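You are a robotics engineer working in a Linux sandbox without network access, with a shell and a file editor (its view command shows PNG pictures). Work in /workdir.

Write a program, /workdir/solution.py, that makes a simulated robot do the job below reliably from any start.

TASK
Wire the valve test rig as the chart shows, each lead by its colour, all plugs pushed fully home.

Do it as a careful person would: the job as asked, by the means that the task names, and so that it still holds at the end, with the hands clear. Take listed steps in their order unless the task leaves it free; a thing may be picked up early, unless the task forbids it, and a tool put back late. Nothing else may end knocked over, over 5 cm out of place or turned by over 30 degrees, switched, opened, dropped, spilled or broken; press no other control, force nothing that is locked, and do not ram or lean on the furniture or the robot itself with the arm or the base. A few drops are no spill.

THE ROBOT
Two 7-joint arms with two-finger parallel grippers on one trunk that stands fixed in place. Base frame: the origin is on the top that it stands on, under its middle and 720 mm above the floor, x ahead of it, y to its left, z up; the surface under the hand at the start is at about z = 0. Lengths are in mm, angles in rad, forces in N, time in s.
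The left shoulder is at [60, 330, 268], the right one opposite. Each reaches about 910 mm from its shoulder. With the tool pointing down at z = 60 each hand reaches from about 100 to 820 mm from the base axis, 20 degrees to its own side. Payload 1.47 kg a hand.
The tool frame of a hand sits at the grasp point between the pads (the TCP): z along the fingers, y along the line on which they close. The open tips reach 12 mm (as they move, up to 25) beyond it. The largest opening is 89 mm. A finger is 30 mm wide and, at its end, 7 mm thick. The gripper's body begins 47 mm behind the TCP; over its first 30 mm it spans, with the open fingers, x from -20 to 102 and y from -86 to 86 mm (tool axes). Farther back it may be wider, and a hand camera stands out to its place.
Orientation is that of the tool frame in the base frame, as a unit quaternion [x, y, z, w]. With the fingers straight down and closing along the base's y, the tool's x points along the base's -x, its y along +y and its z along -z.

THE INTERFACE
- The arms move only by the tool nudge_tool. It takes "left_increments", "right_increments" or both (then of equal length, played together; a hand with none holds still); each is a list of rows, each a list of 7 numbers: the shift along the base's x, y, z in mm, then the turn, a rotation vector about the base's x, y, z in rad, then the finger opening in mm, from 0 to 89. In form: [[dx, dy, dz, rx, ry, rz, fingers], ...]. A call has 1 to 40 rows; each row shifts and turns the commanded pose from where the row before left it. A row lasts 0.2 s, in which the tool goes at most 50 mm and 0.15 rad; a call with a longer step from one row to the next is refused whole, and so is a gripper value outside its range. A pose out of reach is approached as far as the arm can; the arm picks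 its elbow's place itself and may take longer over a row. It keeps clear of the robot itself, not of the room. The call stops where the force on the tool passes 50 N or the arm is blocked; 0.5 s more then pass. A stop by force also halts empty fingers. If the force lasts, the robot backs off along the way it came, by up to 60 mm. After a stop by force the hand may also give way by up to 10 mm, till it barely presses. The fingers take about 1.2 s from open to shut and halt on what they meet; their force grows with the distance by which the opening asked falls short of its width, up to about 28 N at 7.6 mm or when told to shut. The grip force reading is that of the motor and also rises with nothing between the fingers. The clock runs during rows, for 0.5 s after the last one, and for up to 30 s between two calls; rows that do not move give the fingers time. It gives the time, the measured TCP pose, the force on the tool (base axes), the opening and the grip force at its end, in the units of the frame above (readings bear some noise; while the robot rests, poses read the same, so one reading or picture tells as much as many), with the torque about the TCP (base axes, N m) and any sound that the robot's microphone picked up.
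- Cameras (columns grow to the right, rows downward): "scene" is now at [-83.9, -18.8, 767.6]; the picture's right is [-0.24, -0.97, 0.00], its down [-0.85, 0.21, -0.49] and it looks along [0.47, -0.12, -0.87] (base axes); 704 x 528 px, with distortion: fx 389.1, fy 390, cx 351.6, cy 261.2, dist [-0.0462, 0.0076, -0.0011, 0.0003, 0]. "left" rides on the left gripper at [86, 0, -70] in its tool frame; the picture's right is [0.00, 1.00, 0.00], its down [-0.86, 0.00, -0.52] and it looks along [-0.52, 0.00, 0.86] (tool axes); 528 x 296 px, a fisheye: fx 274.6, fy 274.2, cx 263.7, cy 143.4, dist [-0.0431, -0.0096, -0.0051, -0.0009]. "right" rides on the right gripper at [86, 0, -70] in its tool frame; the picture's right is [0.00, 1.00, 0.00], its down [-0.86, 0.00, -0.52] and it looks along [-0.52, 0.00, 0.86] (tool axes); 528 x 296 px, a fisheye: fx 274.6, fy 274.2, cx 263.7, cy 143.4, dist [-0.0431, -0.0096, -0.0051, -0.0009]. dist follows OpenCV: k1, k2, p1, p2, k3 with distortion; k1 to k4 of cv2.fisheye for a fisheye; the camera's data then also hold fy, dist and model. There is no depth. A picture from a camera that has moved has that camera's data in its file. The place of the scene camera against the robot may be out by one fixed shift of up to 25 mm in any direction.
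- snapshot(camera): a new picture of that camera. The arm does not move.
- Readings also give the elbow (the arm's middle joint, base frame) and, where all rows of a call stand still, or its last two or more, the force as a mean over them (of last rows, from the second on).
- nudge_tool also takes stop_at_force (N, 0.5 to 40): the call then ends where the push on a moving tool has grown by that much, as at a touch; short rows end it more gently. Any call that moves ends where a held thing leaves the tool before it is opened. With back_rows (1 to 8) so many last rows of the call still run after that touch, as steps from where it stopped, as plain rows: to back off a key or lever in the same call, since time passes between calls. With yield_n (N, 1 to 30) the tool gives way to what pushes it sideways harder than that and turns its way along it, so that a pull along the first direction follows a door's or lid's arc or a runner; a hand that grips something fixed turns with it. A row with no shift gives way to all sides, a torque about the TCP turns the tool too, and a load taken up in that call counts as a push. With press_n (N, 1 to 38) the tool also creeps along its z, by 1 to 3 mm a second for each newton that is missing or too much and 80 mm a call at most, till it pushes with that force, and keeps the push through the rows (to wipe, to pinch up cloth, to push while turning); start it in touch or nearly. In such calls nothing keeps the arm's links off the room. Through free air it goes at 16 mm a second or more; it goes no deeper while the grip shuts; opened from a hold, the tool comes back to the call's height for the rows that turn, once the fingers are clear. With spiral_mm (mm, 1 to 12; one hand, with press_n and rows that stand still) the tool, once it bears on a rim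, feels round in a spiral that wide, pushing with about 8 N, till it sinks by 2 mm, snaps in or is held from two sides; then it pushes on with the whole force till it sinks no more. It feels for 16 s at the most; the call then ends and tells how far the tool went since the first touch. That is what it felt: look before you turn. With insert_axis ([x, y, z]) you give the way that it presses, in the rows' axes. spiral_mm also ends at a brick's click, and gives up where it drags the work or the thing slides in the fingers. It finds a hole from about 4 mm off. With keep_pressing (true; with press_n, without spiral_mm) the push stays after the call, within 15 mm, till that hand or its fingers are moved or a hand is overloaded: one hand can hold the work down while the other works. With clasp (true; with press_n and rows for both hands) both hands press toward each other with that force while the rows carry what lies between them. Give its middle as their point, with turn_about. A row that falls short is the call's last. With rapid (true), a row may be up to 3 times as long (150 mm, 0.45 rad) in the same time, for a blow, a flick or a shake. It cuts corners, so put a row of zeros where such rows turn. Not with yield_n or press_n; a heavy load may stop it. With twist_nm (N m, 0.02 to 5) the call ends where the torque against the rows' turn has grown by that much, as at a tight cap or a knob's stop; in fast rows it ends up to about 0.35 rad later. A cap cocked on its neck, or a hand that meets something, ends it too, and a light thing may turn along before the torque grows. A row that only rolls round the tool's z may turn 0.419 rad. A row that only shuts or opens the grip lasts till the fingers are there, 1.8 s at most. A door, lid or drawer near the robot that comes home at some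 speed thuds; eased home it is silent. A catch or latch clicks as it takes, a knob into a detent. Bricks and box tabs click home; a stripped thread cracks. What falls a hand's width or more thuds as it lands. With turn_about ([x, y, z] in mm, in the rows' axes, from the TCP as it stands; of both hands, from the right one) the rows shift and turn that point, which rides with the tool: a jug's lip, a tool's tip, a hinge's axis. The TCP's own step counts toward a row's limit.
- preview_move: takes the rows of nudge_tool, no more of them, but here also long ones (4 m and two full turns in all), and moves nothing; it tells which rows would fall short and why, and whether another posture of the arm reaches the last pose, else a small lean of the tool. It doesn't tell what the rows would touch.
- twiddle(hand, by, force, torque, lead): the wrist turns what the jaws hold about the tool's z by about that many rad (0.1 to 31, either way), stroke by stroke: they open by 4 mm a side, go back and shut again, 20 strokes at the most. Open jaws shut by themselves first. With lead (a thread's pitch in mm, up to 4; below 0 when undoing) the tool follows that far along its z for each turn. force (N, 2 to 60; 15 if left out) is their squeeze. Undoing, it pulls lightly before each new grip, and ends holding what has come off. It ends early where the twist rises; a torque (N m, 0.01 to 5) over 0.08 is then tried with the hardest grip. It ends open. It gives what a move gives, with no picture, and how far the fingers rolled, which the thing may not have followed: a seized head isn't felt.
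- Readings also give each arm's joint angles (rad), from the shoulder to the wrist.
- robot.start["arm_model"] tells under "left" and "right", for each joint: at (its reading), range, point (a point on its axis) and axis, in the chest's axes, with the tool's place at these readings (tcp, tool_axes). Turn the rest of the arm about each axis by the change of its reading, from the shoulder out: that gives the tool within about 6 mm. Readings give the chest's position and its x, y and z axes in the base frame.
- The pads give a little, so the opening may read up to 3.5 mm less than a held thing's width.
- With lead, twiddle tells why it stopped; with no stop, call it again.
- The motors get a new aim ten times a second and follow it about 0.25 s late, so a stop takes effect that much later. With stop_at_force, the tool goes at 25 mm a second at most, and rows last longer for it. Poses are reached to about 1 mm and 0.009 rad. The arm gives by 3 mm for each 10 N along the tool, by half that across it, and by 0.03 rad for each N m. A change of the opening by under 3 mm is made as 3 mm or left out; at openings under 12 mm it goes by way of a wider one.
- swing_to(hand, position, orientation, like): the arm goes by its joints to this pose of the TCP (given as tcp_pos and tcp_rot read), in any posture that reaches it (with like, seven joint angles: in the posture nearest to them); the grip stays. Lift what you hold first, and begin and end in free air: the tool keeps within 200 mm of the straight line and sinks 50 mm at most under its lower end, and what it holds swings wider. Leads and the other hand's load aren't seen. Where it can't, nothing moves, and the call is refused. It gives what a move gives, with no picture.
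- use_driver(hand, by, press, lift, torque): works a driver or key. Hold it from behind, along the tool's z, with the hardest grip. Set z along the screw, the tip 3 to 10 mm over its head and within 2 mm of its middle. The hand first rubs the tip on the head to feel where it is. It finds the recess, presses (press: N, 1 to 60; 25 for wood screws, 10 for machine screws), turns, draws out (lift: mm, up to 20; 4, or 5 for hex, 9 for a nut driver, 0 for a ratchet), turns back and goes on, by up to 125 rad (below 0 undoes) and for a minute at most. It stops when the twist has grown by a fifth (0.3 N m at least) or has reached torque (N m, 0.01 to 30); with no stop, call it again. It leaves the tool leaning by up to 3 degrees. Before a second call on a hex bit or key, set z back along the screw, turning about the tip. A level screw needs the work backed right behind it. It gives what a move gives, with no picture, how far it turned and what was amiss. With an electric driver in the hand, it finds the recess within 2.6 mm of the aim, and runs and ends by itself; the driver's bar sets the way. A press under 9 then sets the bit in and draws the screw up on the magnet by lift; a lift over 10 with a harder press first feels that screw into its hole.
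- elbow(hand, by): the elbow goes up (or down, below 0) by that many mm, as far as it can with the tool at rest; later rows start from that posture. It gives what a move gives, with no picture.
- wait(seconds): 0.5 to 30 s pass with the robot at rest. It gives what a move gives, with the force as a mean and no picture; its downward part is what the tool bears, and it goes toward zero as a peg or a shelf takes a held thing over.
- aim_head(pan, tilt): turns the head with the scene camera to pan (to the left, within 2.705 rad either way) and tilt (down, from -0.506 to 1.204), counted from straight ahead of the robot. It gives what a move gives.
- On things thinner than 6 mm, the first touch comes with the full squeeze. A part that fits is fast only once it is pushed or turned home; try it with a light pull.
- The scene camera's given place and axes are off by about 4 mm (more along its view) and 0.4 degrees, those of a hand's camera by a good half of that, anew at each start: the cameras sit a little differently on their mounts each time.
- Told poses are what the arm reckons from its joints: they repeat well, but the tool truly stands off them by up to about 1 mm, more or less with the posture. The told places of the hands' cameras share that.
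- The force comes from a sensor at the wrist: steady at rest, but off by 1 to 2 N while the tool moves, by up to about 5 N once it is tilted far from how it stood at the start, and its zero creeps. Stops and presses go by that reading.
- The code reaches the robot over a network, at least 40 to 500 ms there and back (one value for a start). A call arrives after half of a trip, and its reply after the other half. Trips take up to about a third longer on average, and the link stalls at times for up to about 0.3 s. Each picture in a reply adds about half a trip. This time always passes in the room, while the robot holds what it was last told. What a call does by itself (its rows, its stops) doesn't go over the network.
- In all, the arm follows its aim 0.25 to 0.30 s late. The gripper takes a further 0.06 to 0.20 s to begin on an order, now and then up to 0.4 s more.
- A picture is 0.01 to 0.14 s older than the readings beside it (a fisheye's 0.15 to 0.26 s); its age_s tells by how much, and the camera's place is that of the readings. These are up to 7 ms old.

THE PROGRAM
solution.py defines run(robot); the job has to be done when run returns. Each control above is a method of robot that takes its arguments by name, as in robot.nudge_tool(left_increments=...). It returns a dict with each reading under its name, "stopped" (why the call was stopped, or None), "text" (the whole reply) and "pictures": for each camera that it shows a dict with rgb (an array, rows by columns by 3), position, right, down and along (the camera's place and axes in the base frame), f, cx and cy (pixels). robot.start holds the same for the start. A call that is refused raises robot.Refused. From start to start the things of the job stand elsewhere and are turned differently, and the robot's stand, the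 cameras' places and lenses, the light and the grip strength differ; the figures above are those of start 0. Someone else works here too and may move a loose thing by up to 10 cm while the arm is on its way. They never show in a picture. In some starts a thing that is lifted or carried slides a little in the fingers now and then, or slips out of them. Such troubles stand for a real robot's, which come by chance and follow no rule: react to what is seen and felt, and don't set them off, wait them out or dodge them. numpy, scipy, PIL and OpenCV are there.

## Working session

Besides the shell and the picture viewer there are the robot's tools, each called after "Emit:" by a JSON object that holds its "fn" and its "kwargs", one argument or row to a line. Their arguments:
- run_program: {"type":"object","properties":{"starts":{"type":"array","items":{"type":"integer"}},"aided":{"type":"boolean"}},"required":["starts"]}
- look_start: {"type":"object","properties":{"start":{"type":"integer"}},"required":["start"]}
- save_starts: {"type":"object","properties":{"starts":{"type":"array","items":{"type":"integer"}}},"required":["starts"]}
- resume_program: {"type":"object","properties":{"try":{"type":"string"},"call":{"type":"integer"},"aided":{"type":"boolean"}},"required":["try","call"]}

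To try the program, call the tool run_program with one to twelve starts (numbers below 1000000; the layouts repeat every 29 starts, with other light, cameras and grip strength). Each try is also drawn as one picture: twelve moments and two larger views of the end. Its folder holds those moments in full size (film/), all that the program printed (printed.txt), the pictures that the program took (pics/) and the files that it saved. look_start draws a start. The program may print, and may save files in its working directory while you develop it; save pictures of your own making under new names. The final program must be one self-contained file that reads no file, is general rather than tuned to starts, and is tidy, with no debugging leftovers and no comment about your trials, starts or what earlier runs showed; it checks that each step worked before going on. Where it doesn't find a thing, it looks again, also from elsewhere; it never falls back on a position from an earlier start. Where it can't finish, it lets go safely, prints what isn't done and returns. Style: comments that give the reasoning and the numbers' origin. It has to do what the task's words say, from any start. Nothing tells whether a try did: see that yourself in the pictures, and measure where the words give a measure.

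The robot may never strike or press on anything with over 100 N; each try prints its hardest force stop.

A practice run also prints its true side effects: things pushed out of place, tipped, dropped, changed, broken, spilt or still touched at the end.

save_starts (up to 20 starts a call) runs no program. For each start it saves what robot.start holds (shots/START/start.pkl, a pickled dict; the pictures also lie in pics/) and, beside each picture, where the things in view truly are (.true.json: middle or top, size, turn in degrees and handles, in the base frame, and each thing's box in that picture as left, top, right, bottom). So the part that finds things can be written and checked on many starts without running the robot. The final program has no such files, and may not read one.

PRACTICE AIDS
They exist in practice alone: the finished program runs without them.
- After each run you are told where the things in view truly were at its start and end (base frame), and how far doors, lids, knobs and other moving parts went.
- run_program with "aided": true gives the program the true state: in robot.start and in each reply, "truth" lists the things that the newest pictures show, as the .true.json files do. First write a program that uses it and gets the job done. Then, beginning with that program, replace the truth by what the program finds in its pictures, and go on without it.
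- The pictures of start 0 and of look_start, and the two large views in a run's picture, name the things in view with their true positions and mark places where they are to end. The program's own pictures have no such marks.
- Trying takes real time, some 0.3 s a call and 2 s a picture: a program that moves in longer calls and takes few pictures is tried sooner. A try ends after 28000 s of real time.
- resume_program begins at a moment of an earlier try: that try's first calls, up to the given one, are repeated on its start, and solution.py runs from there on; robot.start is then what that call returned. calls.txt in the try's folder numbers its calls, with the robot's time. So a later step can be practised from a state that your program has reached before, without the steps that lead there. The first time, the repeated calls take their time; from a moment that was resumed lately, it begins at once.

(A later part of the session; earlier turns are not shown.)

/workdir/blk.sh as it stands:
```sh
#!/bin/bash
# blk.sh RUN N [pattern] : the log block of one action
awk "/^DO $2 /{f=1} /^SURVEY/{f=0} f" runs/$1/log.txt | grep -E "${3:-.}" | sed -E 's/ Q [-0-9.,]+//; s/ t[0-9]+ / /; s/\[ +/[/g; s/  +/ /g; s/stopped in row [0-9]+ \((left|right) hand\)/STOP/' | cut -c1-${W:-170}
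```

View /workdir/v/a.png

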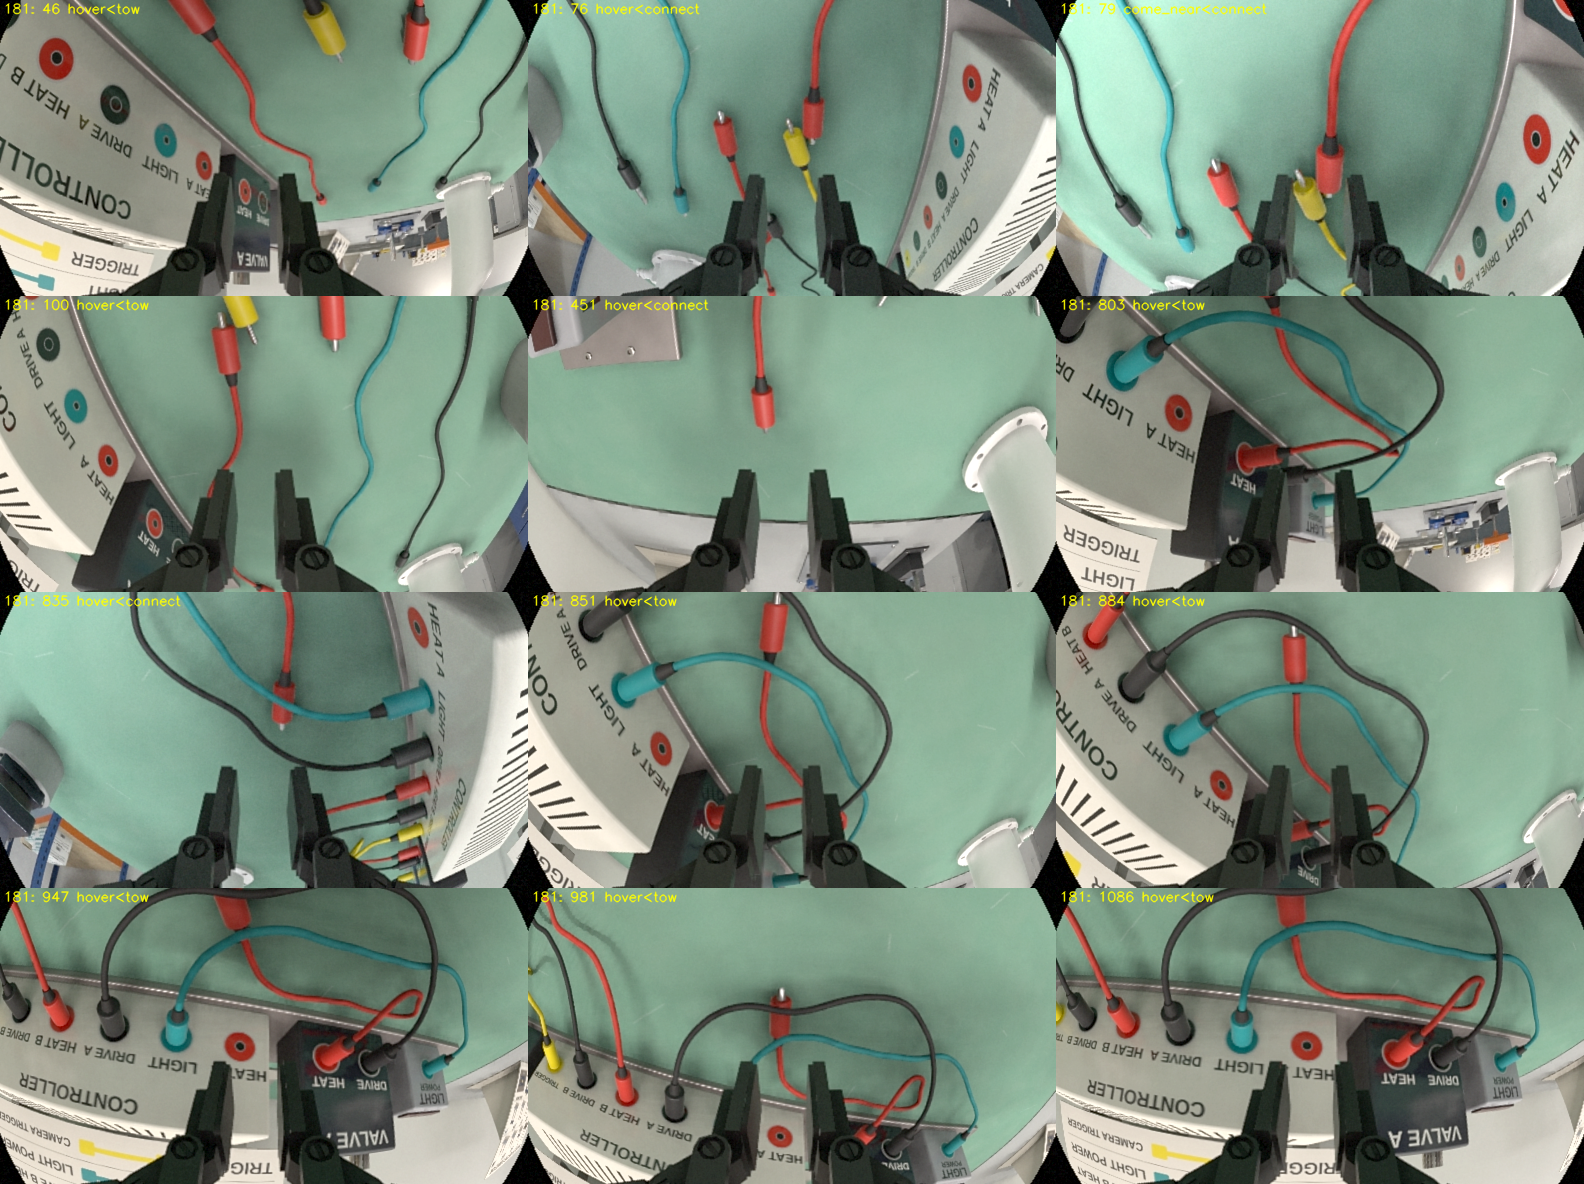

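```bash
cd /workdir && for n in 796 844 877 908 939; do W=150 ./blk.sh 043_start181 $n "DO|lift|travel<tow|PRINT"; done; grep -E "^(DO|PRINT|INSPECT)" runs/043_start183/log.txt | sed -E 's/socket.*aim \[[^]]*\]//' | cut -c1-170
```

```text
DO 796 tow left HEAT A socket [374.3 -25.3 40. ] aim [-2.1 0.1 -0.4] [-61.2 132.1 29.1 68.3 32.1 0. ] [-164.4 171.9 29.1 85.5 32.1 0. ]
810 lift<tow l nudge stop [0. 0. 25.] -> [313. -5.6 54.1] [68.4 -0. -32.1] F [0.1 1.6 -1.1] M [-7 -3 -3] op 3.1 g 28.1 gap 104 q4 2.06 q7 -0.41 
811 travel<tow l swing -> [293.6 -0.5 54.2] [68.4 -0. -32.1] F [0.4 1.2 -0.9] M [-11 -1 -3] op 3.1 g 28.5 gap 95 q4 2.11 q7 -0.38 
812 travel<tow l swing -> [274.6 6.4 54.6] [68.4 -0.1 -32.1] F [0.9 0.3 -0.5] M [-9 -3 -2] op 3.1 g 27.8 gap 85 q4 2.16 q7 -0.36 
813 travel<tow l swing -> [257.6 13. 54.3] [68.4 -0.4 -32. ] F [3.2 -1.3 -0.3] M [-14 -9 -2] op 3.1 g 28.0 gap 80 q4 2.22 q7 -0.34 
PRINT HEAT A: the lead snagged
DO 844 tow left HEAT A socket [374.3 -25.3 40. ] aim [-2.1 0.1 -0.4] [-62.9 128.7 26.3 72. 5.7 0. ] [-134.8 -7.4 26.3 72. 5.7 0. ]
858 lift<tow l nudge stop [0. 0. 25.] -> [312. -8.7 51. ] [66.4 0.2 -5.8] F [-0.1 1.4 -1.1] M [-16 -4 -3] op 3.1 g 27.9 gap 98 q4 2.37 q7 -0.85 
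859 travel<tow l swing -> [302.1 -26.1 51. ] [66.4 0.2 -5.8] F [0.2 1.7 -1.4] M [-18 1 -2] op 3.1 g 27.5 gap 103 q4 2.33 q7 -0.80 
860 travel<tow l swing -> [292.1 -42.4 51.2] [66.4 0. -5.8] F [2.2 1.9 -1.2] M [-15 -1 0] op 3.1 g 27.8 gap 105 q4 2.30 q7 -0.75 
861 travel<tow l swing -> [288.4 -56.4 51. ] [67.2 -0.1 -6. ] F [10.7 6.1 -1. ] M [-8 -20 10] op 3.1 g 27.8 gap 100 q4 2.25 q7 -0.71 
PRINT HEAT A: the lead snagged
DO 877 tow left HEAT A socket [374.3 -25.3 40. ] aim [-2.1 0.1 -0.4] [-61.2 108. 26.3 60.2 5.7 0. ] [-133.1 19.9 26.3 60.2 5.7 0. ]
891 lift<tow l nudge stop [0. 0. 25.] -> [311.7 -29.3 51.2] [57.8 -0.2 -5.9] F [0.5 1.4 -1.3] M [-18 4 -4] op 3.7 g 27.9 gap 90 q4 2.30 q7 -0.75 
892 travel<tow l swing -> [299.6 -44.6 50.7] [57.8 -0.2 -5.9] F [0.7 1.8 -1.1] M [-18 5 -3] op 3.7 g 27.7 gap 97 q4 2.27 q7 -0.70 
893 travel<tow l swing -> [291. -57.5 52. ] [58.5 -0.5 -6.1] F [8.6 4.6 -0.7] M [-17 -7 10] op 3.7 g 27.8 gap 106 q4 2.25 q7 -0.67 
PRINT HEAT A: the lead snagged
DO 908 tow left HEAT A socket [374.3 -25.3 40. ] aim [-2.1 0.1 -0.4] [-57.3 112.4 29.1 32.1 32.1 0. ] [-128.2 7.3 29.1 60.7 32.1 0. ]
922 lift<tow l nudge stop [0. 0. 25.] -> [319.1 -27. 53.4] [32.3 0.1 -31.9] F [0.4 1.3 -1.3] M [-8 -3 -8] op 3.7 g 28.0 gap 98 q4 2.24 q7 -0.71 
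923 travel<tow l swing -> [307.1 -44.7 53.4] [32.3 0. -32. ] F [0.4 1.4 -1.3] M [-8 -1 -9] op 3.7 g 27.9 gap 90 q4 2.19 q7 -0.69 
924 travel<tow l swing -> [295. -61.8 53.6] [32.4 0.1 -32.2] F [3.1 3.1 -0.8] M [-9 -13 -9] op 3.7 g 28.0 gap 81 q4 2.14 q7 -0.67 
PRINT HEAT A: the lead snagged
DO 939 tow left HEAT A socket [374.3 -25.3 40. ] aim [-2.1 0.1 -0.4] [-53.9 103.1 29.1 18.9 32.1 0. ] [-141.5 62.3 29.1 36.1 32.1 0. ]
954 lift<tow l nudge stop [0. 0. 25.] -> [320.4 -34.9 54. ] [18.4 -0. -32.1] F [0.3 1.2 -1. ] M [-8 0 -10] op 3.1 g 28.3 gap 127 q4 2.30 q7 -0.77 
955 travel<tow l swing -> [304.5 -41.9 53.8] [18.5 -0.1 -32.1] F [0.6 1. -1. ] M [-5 0 -8] op 3.1 g 27.8 gap 119 q4 2.30 q7 -0.74 
956 travel<tow l swing -> [289.8 -49.2 54. ] [18.7 -0.1 -32.2] F [2.4 1.2 -1.1] M [-8 -6 -8] op 3.1 g 28.0 gap 104 q4 2.29 q7 -0.72 
957 travel<tow l swing -> [277.1 -53.3 54.4] [19.3 -0. -32.6] F [9. 2.2 -0.7] M [-3 -16 1] op 3.1 g 28.4 gap 90 q4 2.28 q7 -0.69 
PRINT HEAT A: the lead snagged
DO 53 tow left HEAT A  [-40.  119.4  29.1  46.3  32.1   0. ] [-94.7 -17.2  29.1  86.4  32.1   0. ] BODY
PRINT HEAT A: the lead snagged
DO 92 tow left HEAT A  [-49.9 105.3  29.1  50.7  32.1   0. ] [-121.7  -14.8   29.1   67.9   32.1    0. ] BODY
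DO 132 tow right TRIGGER  [ -29.5 -148.2   29.1  323.5   32.1    0. ] [ -82.9 -106.7   29.1  271.9   32.1    0. ]
PRINT TRIGGER: a finger came down on something
DO 156 tow right TRIGGER  [ -29.4 -148.1   29.1  322.7   32.1    0. ] [ -82.9 -106.7   29.1  271.2   32.1    0. ]
PRINT TRIGGER: a finger came down on something
DO 179 tow right TRIGGER  [ -49.1 -288.6   29.1  308.1   32.1    0. ] [-260.6 -199.9   29.1  224.2   32.1    0. ]
DO 221 connect right HEAT A  [-119.2  -11.3   27.1 -109.3   10.     0. ]
DO 288 tow left LIGHT  [-123.8   48.1   26.3   87.9    5.7    0. ] [-130.5   72.3   26.3  108.1    5.7    0. ] BODY
DO 321 connect left LIGHT  [-127.8   73.1   27.1  -85.    10.     0. ]
DO 389 connect left DRIVE A  [-199.2   93.1   27.1  -90.7   10.     0. ]
DO 463 connect left DRIVE B  [-143.1  -97.    27.1   97.1   10.     0. ]
DO 529 tow left VALVE A HEAT  [-67.3 213.5  26.3 262.4   5.7   0. ] [-185.9  157.3   26.3  232.8    5.7    0. ]
DO 568 connect left HEAT B  [-228.2  -22.2   27.1   93.6   10.     0. ]
DO 622 tow right TRIGGER  [-194.7 -173.7   26.3  198.8    5.7    0. ] [-330.5   55.3   26.3  134.1    5.7    0. ]
DO 676 tow left VALVE A HEAT  [-200.7  152.3   29.1  228.7   32.1    0. ] [-83.1 192.5  29.1 280.3  32.1   0. ]
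PRINT VALVE A HEAT: no room for the fingers
DO 700 connect left VALVE A DRIVE  [-187.   288.9   27.1  107.1   10.     0. ]
PRINT VALVE A DRIVE: a finger came down on something
DO 730 tow left VALVE A HEAT  [-197.8  128.6   26.3  103.5    5.7    0. ] [-77.5 184.   26.3 103.5   5.7   0. ]
DO 789 connect right VALVE B DRIVE  [-129.2 -328.2   27.8  -85.7   14.     0. ]
DO 848 connect left LIGHT POWER  [-125.7  330.8   27.1   77.9   10.     0. ]
DO 904 connect right VALVE B HEAT  [-190.1 -275.3   27.1 -100.    10.     0. ]
DO 955 connect right TRIGGER  [-172.7  -43.7   27.1  -42.1   10.     0. ]
DO 1002 connect left VALVE A HEAT  [-89.7 195.4  27.8 -75.7  14.    0. ]
PRINT VALVE A HEAT: no room for the fingers
DO 1023 tow left CAMERA TRIGGER  [-266.6  -37.9   26.3 -165.8    5.7    0. ] [-242.4    2.    26.3 -165.8    5.7    0. ]
DO 1058 connect right CAMERA TRIGGER  [-295.   -11.5   27.1 -165.    10.     0. ]
DO 1118 connect left VALVE A DRIVE  [-187.6  287.6   27.1  110.    10.     0. ]
PRINT VALVE A DRIVE: a finger came down on something
DO 1148 connect left VALVE A HEAT  [-89.6 196.6  27.8 -77.9  14.    0. ]
PRINT VALVE A HEAT: the lead snagged
DO 1193 connect left VALVE A HEAT  [-92.3 207.   27.8 -52.1  14.    0. ]
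PRINT VALVE A HEAT: a finger came down on something
DO 1222 connect left VALVE A HEAT  [-94.6 207.   27.8 -47.1  14.    0. ]
PRINT VALVE A HEAT: the lead snagged
DO 1269 connect left VALVE A HEAT  [-97.2 216.7  27.8 -30.   14.    0. ]
DO 1325 press left VALVE A HEAT  [-25.5 183.4  59.5   0.3  14.    0. ]
DO 1364 tow left VALVE A DRIVE  [-174.1  245.7   26.3  109.1    5.7    0. ] [-166.   269.6   26.3  109.1    5.7    0. ]
PRINT VALVE A DRIVE: a finger came down on something
DO 1393 tow left VALVE A DRIVE  [-174.1  245.7   26.3  109.1    5.7    0. ] [-166.   269.6   26.3  109.1    5.7    0. ]
PRINT VALVE A DRIVE: a finger came down on something
DO 1421 tow left VALVE A DRIVE  [-177.2  254.9   29.1  289.2   32.1    0. ] [-153.1  278.8   29.1  289.2   32.1    0. ]
PRINT VALVE A DRIVE: a finger came down on something
DO 1450 tow left VALVE A DRIVE  [-176.2  251.9   29.1  289.1   32.1    0. ] [-168.1  275.9   29.1  289.1   32.1    0. ]
PRINT VALVE A DRIVE: a finger came down on something
DO 1480 tow left VALVE A DRIVE  [-174.3  240.5   26.3  279.1    5.7    0. ] [-150.2  248.4   26.3  279.1    5.7    0. ]
PRINT VALVE A DRIVE: a finger came down on something
DO 1510 tow left VALVE A DRIVE  [-171.8  237.4   26.3  283.6    5.7    0. ] [-147.8  245.3   26.3  283.6    5.7    0. ]
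PRINT VALVE A DRIVE: a finger came down on something
DO 1540 tow left VALVE A DRIVE  [-170.2  230.6   26.3  103.6    5.7    0. ] [-146.2  238.5   26.3  103.6    5.7    0. ]
PRINT VALVE A DRIVE: a finger came down on something
DO 1568 tow left VALVE A DRIVE  [-170.2  230.6   26.3  103.6    5.7    0. ] [-146.2  238.5   26.3  103.6    5.7    0. ]
PRINT VALVE A DRIVE: a finger came down on something
DO 1596 tow left VALVE A DRIVE  [-167.9  216.5   26.3  278.7    5.7    0. ] [-143.7  240.4   26.3  278.7    5.7    0. ]
PRINT VALVE A DRIVE: a finger came down on something
DO 1624 tow left VALVE A DRIVE  [-167.9  216.5   26.3  278.7    5.7    0. ] [-159.8   96.5   26.3  269.4    5.7    0. ]
PRINT VALVE A DRIVE: a finger came down on something
DO 1652 tow left VALVE A DRIVE  [-166.8  209.5   26.3   98.7    5.7    0. ] [-142.7  233.4   26.3   98.7    5.7    0. ]
DO 1686 connect left VALVE A DRIVE  [-172.9  298.2   27.1  112.9   10.     0. ]
INSPECT VALVE A DRIVE True
INSPECT VALVE A HEAT True
DO 1810 press left DRIVE A  [-23.2  23.3  58.5   0.3  10.    0. ]
DO 1848 press right DRIVE B  [-23.8 -67.   59.2   0.3  10.    0. ]
DO 1883 press right VALVE B DRIVE  [ -25.7 -227.    59.9    0.3   14.     0. ]
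DO 1915 press left HEAT A  [-23.2 113.3  59.5   0.3  10.    0. ]
DO 1957 press left HEAT B  [-23.2 -21.7  59.5   0.3  10.    0. ]
DO 1996 press right VALVE B HEAT  [ -23.8 -182.    60.2    0.3   10.     0. ]
DO 2029 press left LIGHT  [-23.2  68.3  59.5   0.3  10.    0. ]
DO 2066 press left LIGHT POWER  [-23.2 315.8  59.5   0.3  10.    0. ]
DO 2105 press right TRIGGER  [ -23.8 -112.    60.2    0.3   10.     0. ]
PRINT Not known to be home: CAMERA TRIGGER
```

```bash
cd /workdir && cat src/f_leads.py && sed -n 1,201p src/d_plug.py
```

```text
# ------------------------------------------------------------------------------ the leads

# The mat in the rig's frame, as a grid of spots 3 mm apart.
MAT_X, MAT_Y = np.arange(-435, 150, 3), np.arange(-588, 589, 3)
CABLE_SPAN = 305.0          # the tails lie this far apart with the cable still in waves


class End:
    """One end of a row of the chart: a socket, and the plug that belongs in it."""

    def __init__(self, name, at_port):
        self.name, self.at_port = name, at_port
        self.place, self.colour = SOCKETS[name]
        self.mate = None            # the other end of the lead
        self.plug = None            # where the plug was last seen
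        self.loose = False          # the latest survey showed it on the table
        self.seated = False
        self.doubtful = False       # it was seated, but does not look so
        self.tugged = False         # a lead has snagged since it was seated
        self.usual_fit = None       # how well it showed in its socket at first
        self.awkward = False        # it could not be gripped where it lies
        self.tried = []             # the grips with which it was tackled

    @property
    def box(self):
        """The room that the seated plug takes, in the rig's frame."""
        return vec(0, self.place, SOCKET_HEIGHT) + [[-BODY - CONE, -8, -8], [0, 8, 8]]


def seat_fit(rig, views, end):
    """How well some distant views show an end's plug in its socket."""
    centres = rig.socket(end.name) - np.outer(BODY / 2 + np.arange(-4, 5), rig.inward)
    axes = np.tile(rig.inward, (len(centres), 1))
    return np.mean([plug_fit(view, end.colour, centres, axes, 2.3) for view in views], 0).max()


def looks_home(rig, view, end):
    """Whether a close view from behind and above shows the rear of an end's plug within 3 mm of
    where it belongs. A coloured plug is marked there by its cone, a black one by its shoulders."""
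    out, aside = grid(np.arange(-6, 16.1, 0.5), np.arange(-2, 3)).T
    rear = rig.socket(end.name) - np.outer(BODY + out, rig.inward) + np.outer(aside, rig.axes[:, 1])
    axes = [rig.inward, unit(np.cross(rig.inward, rear[0] - view.position))]

    def shade(paint, along, half_width):
        return view.shade(paint, rear[:, None] + grid(along, (-half_width, half_width)) @ axes).mean(1)

    if end.colour == "black":
        fit = shade("black", (-1.5, 0.5, 2.5), 6.5) - shade("black", (-6.5, -8.5, -10.5), 6.5)
    else:
        fit = shade("black", np.arange(-7, 2, 2), 1.5) + (
            shade(end.colour, (7, 11, 15), 3) - shade("black", (6, 8, -13, -15), 1.5) - 1) / 2
    return fit.max() > 0.45 and out[fit.argmax()] <= 3


class Table:
    """What several views show on the mat: the loose plugs and the cables' courses."""

    def __init__(self, rig, views):
        self.rig, self.views = rig, views
        self.spots = rig.to_base(grid(MAT_X, MAT_Y, [CABLE_RADIUS]))
        self.covers, self.traces = {}, {}

    def index(self, points):
        """The numbers of the spots under some points."""
        x, y, _ = np.moveaxis(self.rig.from_base(points), -1, 0)
        return np.ravel_multi_index(np.round([(x - MAT_X[0]) / 3, (y - MAT_Y[0]) / 3]).astype(int),
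                                    (len(MAT_X), len(MAT_Y)), mode="clip")

    def sees(self, view, plug):
        return view.shows(plug.centre) and self.rig.in_sight(view, plug.centre[None])[0]

    def plugs(self, colour):
        """The loose plugs of a colour, the surest first. A near view counts for more. A find is
        doubted where a later, close view shows the place, and on the rig's plate, where the
        sockets look much the same."""
        found = []
        for count, view in enumerate(self.views, 1):
            for plug in find_plugs(view, colour, self.spots):
                if self.rig.gap(plug.centre) < RADIUS[colour] or any(
                        later.pixel_size(plug.centre) < 0.9 and self.sees(later, plug)
                        for later in self.views[count:]):
                    plug.fit -= 0.25
                if plug.fit > 0.3 and self.sees(view, plug):
                    found.append((plug.fit - view.pixel_size(plug.centre) / 15, plug))
        kept = []
        for _, plug in sorted(found, key=lambda entry: -entry[0]):
            if all(np.linalg.norm(plug.centre - other.centre) > (24 if plug.axis @ other.axis > 0.7
                                                                 else 15) for other in kept):
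                kept.append(plug)
        return kept

    def cover(self, colour):
        """How surely a lead of this colour lies on each spot."""
        if colour not in self.covers:
            cover = self.covers[colour] = np.zeros(len(self.spots))
            for view in self.views:
                shade = view.shade(colour + " cable", self.spots)
                hits = np.flatnonzero(shade > np.maximum(cover, 0.1))
                hits = hits[self.rig.in_sight(view, self.spots[hits])]
                cover[hits] = shade[hits]
        return self.covers[colour]

    def tolls(self, plug):
        """For each spot the cheapest way from a plug's tail, as its toll and the spot before.
        A step is nearly free along the plug's colour, and costs its length in mm elsewhere."""
        key = plug.colour, self.index(plug.tail)
        if key not in self.traces:
            toll = 0.03 + ramp(self.cover(plug.colour), 0.6, 0.1)
            index = np.arange(len(toll)).reshape(len(MAT_X), -1)
            a, b = (np.concatenate([part.ravel() for part in parts]) for parts in (
                (index[1:], index[:, 1:], index[1:, 1:], index[1:, :-1]),
                (index[:-1], index[:, :-1], index[:-1, :-1], index[:-1, 1:])))
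            length = np.linalg.norm(self.spots[a] - self.spots[b], axis=1)
            graph = sparse.csr_matrix((length * (toll[a] + toll[b]) / 2, (a, b)), (len(toll),) * 2)
            self.traces[key] = csgraph.dijkstra(graph, False, key[1], return_predecessors=True)
        return self.traces[key]

    def course(self, plug, goal):
        """The cable's likeliest course from a plug's tail to a point."""
        before, course = self.tolls(plug)[1], [self.index(goal)]
        while before[course[-1]] >= 0:
            course.append(before[course[-1]])
        return ndimage.gaussian_filter1d(self.spots[course[::-1]], 2, axis=0, mode="nearest")

    def room(self, plug, course):
        """For each spot the distance to anything but this plug and its cable."""
        def distance(marked):
            return 3 * ndimage.distance_transform_edt(~marked.reshape(len(MAT_X), -1)).ravel()

        own = np.zeros(len(self.spots), bool)
        own[self.index(course)] = True
        apart = np.minimum(distance(own), segment_distance(
            self.spots, plug.tail, plug.centre + 20 * plug.axis) - 6)
        others = [(self.cover(colour) > 0.5) & (apart > (12 if colour == plug.colour else 6))
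                  for colour in RADIUS]
        return distance(np.any(others, 0))


def match_plugs(table, ends):
    """Tells the loose plugs of one colour to its open ends: by the cables that join them, by
    where each end was last seen, and at first by nearness to the sockets. Where two leads touch,
    it helps that the plugs of one that has not been handled point away from each other."""
    wanted = [end for end in ends if not end.seated]
    plugs = table.plugs(ends[0].colour)[:len(wanted) + 1]

    def doubt(choice):
        """The cost of a choice. The fit counts most, unless the cable could not span a pair."""
        total, chosen = 0.0, {end: end.plug for end in ends}
        for end, plug in zip(wanted, choice):
            chosen[end] = plug
            if plug is None:
                total += 1.2
                continue
            total += np.linalg.norm(plug.centre - table.rig.socket(end.name)) / 600 - 3 * plug.fit
            if end.plug is not None and end.plug.fit > 0.5:
                total += min(np.linalg.norm(plug.centre - end.plug.centre) / 200, 1.0)
        for end in ends:
            a, b = chosen[end], chosen[end.mate]
            if end.at_port and a is not None and b is not None:
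                total += min(table.tolls(a)[0][table.index(b.tail)] / 100, 1.2)
                total += 4.0 * (np.linalg.norm(a.tail - b.tail) > CABLE_SPAN + 45)
                if not (end.tried or end.mate.tried):
                    total -= 0.6 * (a.axis - b.axis) @ unit(a.centre - b.centre)
        return total

    choices = dict.fromkeys(permutations(plugs + [None] * len(wanted), len(wanted)))
    for end, plug in zip(wanted, min(choices, key=doubt)):
        end.loose = plug is not None
        if end.loose:
            end.awkward &= end.plug is not None and np.linalg.norm(plug.centre - end.plug.centre) < 12
            end.plug = plug


# ------------------------------------------------------------------------------ the plugs

# A plug is a black cone, a round body and a pin, of these lengths and radii. Its place is the
# middle of the body.
CONE, BODY = 10.0, 28.0
RADIUS = {"red": 7.0, "teal": 7.0, "yellow": 7.0, "black": 8.0}
PIN = {"red": 10.0, "teal": 14.0, "yellow": 14.0, "black": 30.0}
CABLE_RADIUS = 3.0
OPEN, SHUT = 24.0, 0.0      # at OPEN the fingers fit between sockets 45 mm apart
CORNER = vec(15.0, 0.0, 24.9)       # the fingertips' rear corner, lowest when the hand leans
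GRIP_BACK = 19.5                    # it goes this far behind the body's middle, which leaves
#                                     4 mm of the body before the fingers


def grip_pose(point, yaw, tilt, roll=0.0):
    """The hand's pose with the fingertips' lowest corner on the table at a point."""
    return np.r_[point * (1, 1, 0) - tool_axes(yaw, tilt, roll) @ CORNER, yaw, tilt, roll]


def fingertips(pose):
    return pose[:3] + tool_axes(*pose[3:]) @ CORNER


class Piece:
    """A round part of a lead that the fingers can take."""

    def __init__(self, colour, centre, axis, fit=1.0):
        self.colour, self.centre, self.axis, self.fit = colour, centre, axis, fit
        self.yaw = np.arctan2(axis[1], axis[0])


class Plug(Piece):
    @property
    def tail(self):
        """Where the cable begins."""
        return self.centre - (BODY / 2 + CONE) * self.axis

    def grip(self, yaw, tilt):
        """The pose that takes it, with the hand turned as nearly to yaw as may be."""
        return grip_pose(self.centre - GRIP_BACK * self.axis, yaw + wrap(self.yaw - yaw), tilt)

    def opening(self, grip):
        return OPEN

    def fills(self, opening):
        """Whether shut fingers that stand this far apart hold its body, and nothing with it."""
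        return abs(opening - 2 * RADIUS[self.colour]) < 1.5

    def find_again(self, view, reach):
        """The same plug in a close view, or None."""
        shifts = np.arange(-reach, reach + 1, 3)
        near = [seen for seen in find_plugs(view, self.colour, self.centre + grid(shifts, shifts, [0]))
                if seen.axis @ self.axis > 0.8]
        return max(near, default=None,
                   key=lambda seen: seen.fit - np.linalg.norm(seen.centre - self.centre) / 100)

    def covered(self, view, along, aside):
        """How many points of a grid round the plug a close view shows some lead on."""
        points = self.centre * (1, 1, 0) + grid(along, aside, [CABLE_RADIUS]) @ turn(Z, self.yaw).T
        return (np.max([view.shade(colour, points) for colour in RADIUS], 0) > 0.6).sum()

    def pinned(self, view):
        """Whether a lead lies across its front."""
        along, aside = np.arange(4, BODY / 2 + PIN[self.colour], 2), RADIUS[self.colour] + vec(3.5, 5.5)
        return all(self.covered(view, along, side * aside) > 1 for side in (1, -1))

    def landings(self, view):
        """Where the fingers have room to come down, as the distance ahead of the grip and their
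        opening: open beside the plug, or nearly shut beyond its pin. The points tested lie
        under the fingertips, which are 7 mm thick."""
        beside = np.arange(RADIUS[self.colour] + 3.5, 18, 2)
        places = [(ahead, OPEN, beside) for ahead in (0, 12, 24, 36)]
        places.append((GRIP_BACK + BODY / 2 + PIN[self.colour] + 5, 4.0, np.arange(1, 10, 2)))
        return [(ahead, opening) for ahead, opening, aside in places[:1 if self.pinned(view) else None]
                if self.covered(view, ahead + np.arange(-19, 4, 2), np.r_[-aside, aside]) <= 4]


class Stretch(Piece):
    """As much of a cable as the fingers are wide."""

    def grip(self, yaw, tilt):
        """The pose that takes it. An upright hand has its fingertips' whole edge at the cable, and
        must turn along it. A leaning hand pinches with their corners, and may stand askew."""
        if tilt < 0.3:
            yaw += wrap(2 * (self.yaw - yaw)) / 2
        return grip_pose(self.centre - 1.6 / np.tan(tilt) * heading(yaw), yaw, tilt)

    def opening(self, grip):
        """5 mm of play on each side, and more for a cable that runs askew between the fingers."""
        return 17 + 12 * abs(np.sin(grip[3] - self.yaw))

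    def fills(self, opening):
        return 1.5 < opening < 12       # the pads give round something so thin; two may come along

    def find_again(self, view, reach):
        """The same cable in a close view, or None: its colour in a line, and none beside it."""
        def placed(aside, twist):
            across = np.cross(Z, self.axis)
            return self.centre + np.multiply.outer(aside, across), turn(Z, twist) @ self.axis

        def fit(places):
            centre, axis = placed(*places.T)
            line = centre[:, None] + np.arange(-12, 13, 4)[:, None] * axis[:, None]
            shade = [view.shade(self.colour, line + aside * np.cross(Z, axis)[:, None]).mean(1)
                     for aside in (-5.5, -1.8, 1.8, 5.5)]
            return np.dot([-0.4, 0.5, 0.5, -0.4], shade) - abs(places[:, 0]) / 150

        places = grid(np.arange(-reach, reach + 1), np.arange(-0.5, 0.51, 0.1))
        best, score = climb(fit, places[fit(places).argmax()], (0.4, 0.04), 2)
        return Stretch(self.colour, *placed(*best)) if score > 0.35 else None


class Body(Stretch):
    """A plug's body, pinched like a cable in order to move it. The fingers turn it straight."""

    def __init__(self, plug):
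        super().__init__(plug.colour, plug.centre - 6 * plug.axis, plug.axis)
        self.plug = plug

    def opening(self, grip):
        return 22 + 28 * abs(np.sin(grip[3] - self.yaw))

    def fills(self, opening):
        return 11 < opening < 22

    def find_again(self, view, reach):
        plug = self.plug.find_again(view, reach)
        return plug and Body(plug)


def plug_fit(view, colour, centre, axis, edge):
    """How well plugs with these rows of middles and axes fit a view: about 1 where the colour
    fills the body's outline to edge mm from its rim and ends there, with the cable behind."""
    r, half = RADIUS[colour], BODY / 2
    sight = unit(centre - view.position)
    across = np.cross(axis, sight)
    sine = np.maximum(np.linalg.norm(across, axis=-1, keepdims=True), 0.3)
    across, slant = across / sine, (axis * sight).sum(-1, keepdims=True) / sine

    def shade(along, aside, paint=colour):
        """Mean of a paint over points along the axis, on a line that runs aside of it."""
        along = np.broadcast_to(along, (len(centre), np.shape(along)[-1]))
        return view.shade(paint, (centre + aside * across)[:, None]
                          + along[..., None] * axis[:, None]).mean(1)

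    def bulge(aside):
        """Seen at a slant, the body's upper side lies this much farther along the axis."""
        return slant * np.sqrt(r * r - aside * aside)

    span, shoulder_line = np.linspace(-1, 1, 5) * (half - edge / sine), r - 1.3
    inside = np.array([shade(span + bulge(t), t) for t in (edge - r, 0, r - edge)])
    beside = np.mean([shade([-11, -4, 4, 11], t) for t in (-r - edge, r + edge)], 0)
    beyond = np.mean([shade(vec(-1, 1) * (half + abs(bulge(t)) + edge / sine), t)
                      for t in (-shoulder_line, shoulder_line)], 0)
    fit = (inside.mean(0) + inside.min(0)) / 2 - 0.8 * beside - 0.4 * beyond
    rear, front = (way * (half + np.maximum(way * bulge(0), 0)) for way in (-1, 1))
    cone = np.mean([shade(rear - vec(3, 6), t, "black") - shade(front + vec(3, 6), t, "black")
                    for t in (-2.5, 0, 2.5)], 0)
    cable = shade(-vec(28, 32, 36), 0, colour + " cable")
    pin = half + PIN[colour] * vec(0.35, 0.6, 0.85)
    pin = shade(pin, 0, "metal") - shade(-pin, 0, "metal")
    return 0.7 * fit + 0.1 * (cone + cable + pin)


def find_plugs(view, colour, spots):
    """The plugs of a colour that lie on the table at any of these spots, 3 mm apart. A plug in
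    plain view fits with 0.7 or more, and one with a cable across it with about 0.5."""
    def fit(edge):
        def score(places):
            x, y, yaw = places.T
            return plug_fit(view, colour, np.c_[x, y, 0 * x + RADIUS[colour]],
                            np.c_[np.cos(yaw), np.sin(yaw), 0 * x], edge)
        return score

    spots = spots * (1, 1, 0) + RADIUS[colour] * Z
    spots = spots[view.shade(colour, spots) > 0.5]
    yaws = np.arange(24) * np.pi / 12
    places = np.c_[np.repeat(spots[:, :2], len(yaws), 0), np.tile(yaws, len(spots))]
    scores = fit(2.6)(places) if len(places) else np.zeros(0)
    found = []
    while len(scores) and scores.max() > 0.3:
        place = places[scores.argmax()]
        scores[np.linalg.norm(places[:, :2] - place[:2], axis=1) < 13] = 0
        edge = np.clip(1.3 * view.pixel_size(np.r_[place[:2], 0]), 1.0, 2.6)
        (x, y, yaw), score = max((climb(fit(edge), place + flip * Z, (1.2, 1.2, 0.1))
                                  for flip in (0, np.pi)), key=lambda result: result[1])
        found.append(Plug(colour, vec(x, y, RADIUS[colour]), heading(yaw), score))
    # A plug has some mat round it, and two fits to the same patch of the picture are one plug.
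    kept = []
    for plug in sorted(found, key=lambda plug: -plug.fit):
        sight = unit(plug.centre - view.position)
        ring = plug.centre + 24 * turn(Z, yaws) @ X
        on_mat = view.shade("mat", ring).sum() > 0.15 * view.shows(ring).sum()
        if plug.fit > 0.42 and on_mat and not any(
                segment_distance(*[np.cross(point - other.centre, sight) for point in
                                   (plug.centre, other.tail, other.centre + 20 * other.axis)]) < 11
                for other in kept):
            kept.append(plug)
    return kept
```

```bash
cd /workdir && grep -E "(hover|come_near)<.* snap" runs/043_start183/log.txt | awk '{printf "%s %s; ", $1,$2}'; echo; W=170 ./blk.sh 043_start183 700 "DO|land|touch|PRINT"; W=170 ./blk.sh 043_start183 1364 "DO|land|touch|PRINT";  W=170 ./blk.sh 043_start183 1596 "DO|land|touch|PRINT"; W=170 ./blk.sh 043_start183 132 "DO|land|touch|PRINT"; W=170 ./blk.sh 043_start183 53 "DO|land|touch|PRINT|lift|travel"
```

```text
63 hover<tow; 66 come_near<tow; 101 hover<tow; 104 come_near<tow; 139 hover<tow; 142 come_near<tow; 162 hover<tow; 165 come_near<tow; 186 hover<tow; 189 come_near<tow; 229 hover<connect; 232 come_near<connect; 297 hover<tow; 300 come_near<tow; 334 hover<connect; 337 come_near<connect; 399 hover<connect; 402 come_near<connect; 474 hover<connect; 477 come_near<connect; 539 hover<tow; 542 come_near<tow; 578 hover<connect; 581 come_near<connect; 630 hover<tow; 633 come_near<tow; 687 hover<tow; 710 hover<connect; 713 come_near<connect; 742 hover<tow; 745 come_near<tow; 796 hover<connect; 799 come_near<connect; 858 hover<connect; 861 come_near<connect; 910 hover<connect; 913 come_near<connect; 961 hover<connect; 964 come_near<connect; 1011 hover<connect; 1033 hover<tow; 1036 come_near<tow; 1066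 hover<connect; 1069 come_near<connect; 1128 hover<connect; 1131 come_near<connect; 1157 hover<connect; 1160 come_near<connect; 1202 hover<connect; 1205 come_near<connect; 1231 hover<connect; 1234 come_near<connect; 1278 hover<connect; 1281 come_near<connect; 1374 hover<tow; 1377 come_near<tow; 1402 hover<tow; 1405 come_near<tow; 1430 hover<tow; 1433 come_near<tow; 1460 hover<tow; 1463 come_near<tow; 1490 hover<tow; 1493 come_near<tow; 1520 hover<tow; 1523 come_near<tow; 1549 hover<tow; 1552 come_near<tow; 1577 hover<tow; 1580 come_near<tow; 1605 hover<tow; 1608 come_near<tow; 1633 hover<tow; 1636 come_near<tow; 1661 hover<tow; 1664 come_near<tow; 1696 hover<connect; 1699 come_near<connect; 
DO 700 connect left VALVE A DRIVE socket [373.5 339. 40. ] aim [-1.9 1. -0.7] [-187. 288.9 27.1 107.1 10. 0. ]
714 land<take l nudge stop [0.2 -0.9 -6.7] -> [183. 401.9 51.8] [105.6 -0.2 -10.2] F [0. 0.5 0.2] M [-6 0 0] op 23.7 g 0.0 gap 76 q4 2.94 q7 2.41 
715 touch_down<<genexpr> l nudge stop [0.2 -1. -28.7] -> [183. 401.9 51.8] [105.6 -0.2 -10.2] F [0. 0.4 0.1] M [-5 1 0] op 23.7 g 0.0 gap 76 q4 2.94 q7 2.41 
716 touch_down<<genexpr> l nudge stop [0.2 -1. -28.7] -> [183. 401.9 51.8] [105.6 -0.2 -10.2] F [0.1 0.4 0.3] M [-5 1 0] op 23.7 g 0.1 gap 76 q4 2.94 q7 2.41 
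PRINT VALVE A DRIVE: a finger came down on something
DO 1364 tow left VALVE A DRIVE socket [373.5 339. 40. ] aim [-0.5 0.9 -1.3] [-174.1 245.7 26.3 109.1 5.7 0. ] [-166. 269.6 26.3 109.1 5.7 0. ]
1378 land<take l nudge stop [-0.4 -0.5 -6.7] -> [197.9 356.3 51. ] [107.8 -0. -5.8] F [-0.6 0.7 -0.7] M [-8 -7 0] op 16.6 g 0.1 gap 83 q4 2.90 q7 2.52 
1379 touch_down<<genexpr> l nudge stop [-0.4 -0.5 -28.7] -> [197.9 356.3 51. ] [107.8 -0. -5.8] F [-0.5 0.7 -0.7] M [-9 -6 1] op 16.6 g 0.0 gap 83 q4 2.90 q7 2.52 
1380 touch_down<<genexpr> l nudge stop [-0.4 -0.5 -28.7] -> [197.9 356.3 51. ] [107.8 -0. -5.8] F [-0.5 0.6 -0.7] M [-8 -7 1] op 16.6 g 0.0 gap 83 q4 2.90 q7 2.52 
PRINT VALVE A DRIVE: a finger came down on something
DO 1596 tow left VALVE A DRIVE socket [373.5 339. 40. ] aim [-0.5 0.9 -1.3] [-167.9 216.5 26.3 278.7 5.7 0. ] [-143.7 240.4 26.3 278.7 5.7 0. ]
1609 land<take l nudge stop [-0.1 -0.2 -7.3] -> [203. 326.6 50.3] [-80.1 -0.2 -5.6] F [-1. 0.8 -1.4] M [-13 -15 3] op 16.6 g 0.1 gap 90 q4 2.93 q7 -0.67 
1610 touch_down<<genexpr> l nudge stop [-0.2 0.2 -28. ] -> [203.1 326.6 50.4] [-80.1 -0.2 -5.6] F [-1. 0.8 -1.5] M [-13 -15 3] op 16.6 g 0.1 gap 90 q4 2.93 q7 -0.67 
1611 touch_down<<genexpr> l nudge stop [-0.3 0.2 -28.1] -> [203.1 326.6 50.4] [-80.1 -0.2 -5.6] F [-0.9 0.9 -1.4] M [-14 -13 3] op 16.6 g 0.0 gap 90 q4 2.93 q7 -0.67 
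PRINT VALVE A DRIVE: a finger came down on something
DO 132 tow right TRIGGER socket [375. -1. 40.] aim [0. 0. 0.] [-29.5 -148.2 29.1 323.5 32.1 0. ] [-82.9 -106.7 29.1 271.9 32.1 0. ]
143 land<take r nudge stop [5.4 0. -6.8] -> [345.8 -36.1 47.7] [-36.7 -0. -32.1] F [-0.6 0.3 -0.1] M [0 4 1] op 26.6 g 0.0 gap 93 q4 2.40 q7 -0.80 STOP: the force on the 
144 touch_down<<genexpr> r nudge stop [1.7 -0.6 -22.6] -> [346.8 -37.6 35.1] [-36.7 -0. -32.1] F [-0.2 -0.6 -0.3] M [-4 3 -3] op 26.6 g 0.0 gap 92 q4 2.40 q7 -0.77 STOP: 
145 touch_down<<genexpr> r nudge stop [0.7 0.9 -10. ] -> [346.3 -36.7 32.6] [-36.5 -0.1 -32. ] F [-1.1 -1. -1.1] M [-6 8 -4] op 26.6 g 0.0 gap 92 q4 2.40 q7 -0.76 STOP: t
PRINT TRIGGER: a finger came down on something
DO 53 tow left HEAT A socket [374. 224. 40.] aim [0. 0. 0.] [-40. 119.4 29.1 46.3 32.1 0. ] [-94.7 -17.2 29.1 86.4 32.1 0. ] BODY
64 travel<come_near l swing -> [326.9 231.8 54.3] [46.4 0.1 -32.3] F [-0.3 -1. 0.5] M [9 -1 3] op 40.0 g 0.1 gap 109 q4 2.90 q7 -0.80 
67 land<take l nudge stop [5. 0.5 -7.2] -> [331.5 232. 47.1] [46.4 0.1 -31.6] F [-0.3 -1. 0.4] M [10 -2 3] op 40.0 g 0.0 gap 114 q4 2.89 q7 -0.78 
68 touch_down<<genexpr> l nudge stop [0.5 0.2 -22. ] -> [332.7 231.7 28.5] [46.3 -0.3 -31.9] F [-0.5 -1.3 0.9] M [10 -2 2] op 40.0 g 0.1 gap 116 q4 2.86 q7 -0.65 STOP: th
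70 lift<tow l nudge stop [0. 0. 25.] -> [331.6 232.3 53.3] [46.4 0.1 -32.3] F [-0.4 -0.8 0.2] M [9 -2 3] op 14.1 g 28.6 gap 112 q4 2.89 q7 -0.80 
71 travel<tow l swing -> [325.5 215.1 54.9] [46.5 0.1 -32.2] F [-0.3 -0.9 0.2] M [9 -1 5] op 14.1 g 27.8 gap 97 q4 2.87 q7 -0.81 
72 travel<tow l swing -> [316.2 197.8 53.4] [46.4 0.1 -32.3] F [-0.3 -0.7 0.3] M [7 -1 2] op 14.1 g 27.2 gap 81 q4 2.85 q7 -0.80 
73 travel<tow l swing -> [308.9 184.1 53. ] [46.7 0.5 -32.6] F [0.6 5.1 -0.1] M [19 -2 10] op 14.1 g 27.7 gap 85 q4 2.83 q7 -0.77 
PRINT HEAT A: the lead snagged
77 touch_down<let_go l nudge stop [0. 0. -28.1] -> [331.9 231.5 29.3] [46.4 0.1 -32.3] F [-0.7 -1.1 1. ] M [7 0 3] op 14.1 g 28.3 gap 118 q4 2.86 q7 -0.65 STOP: the force
```

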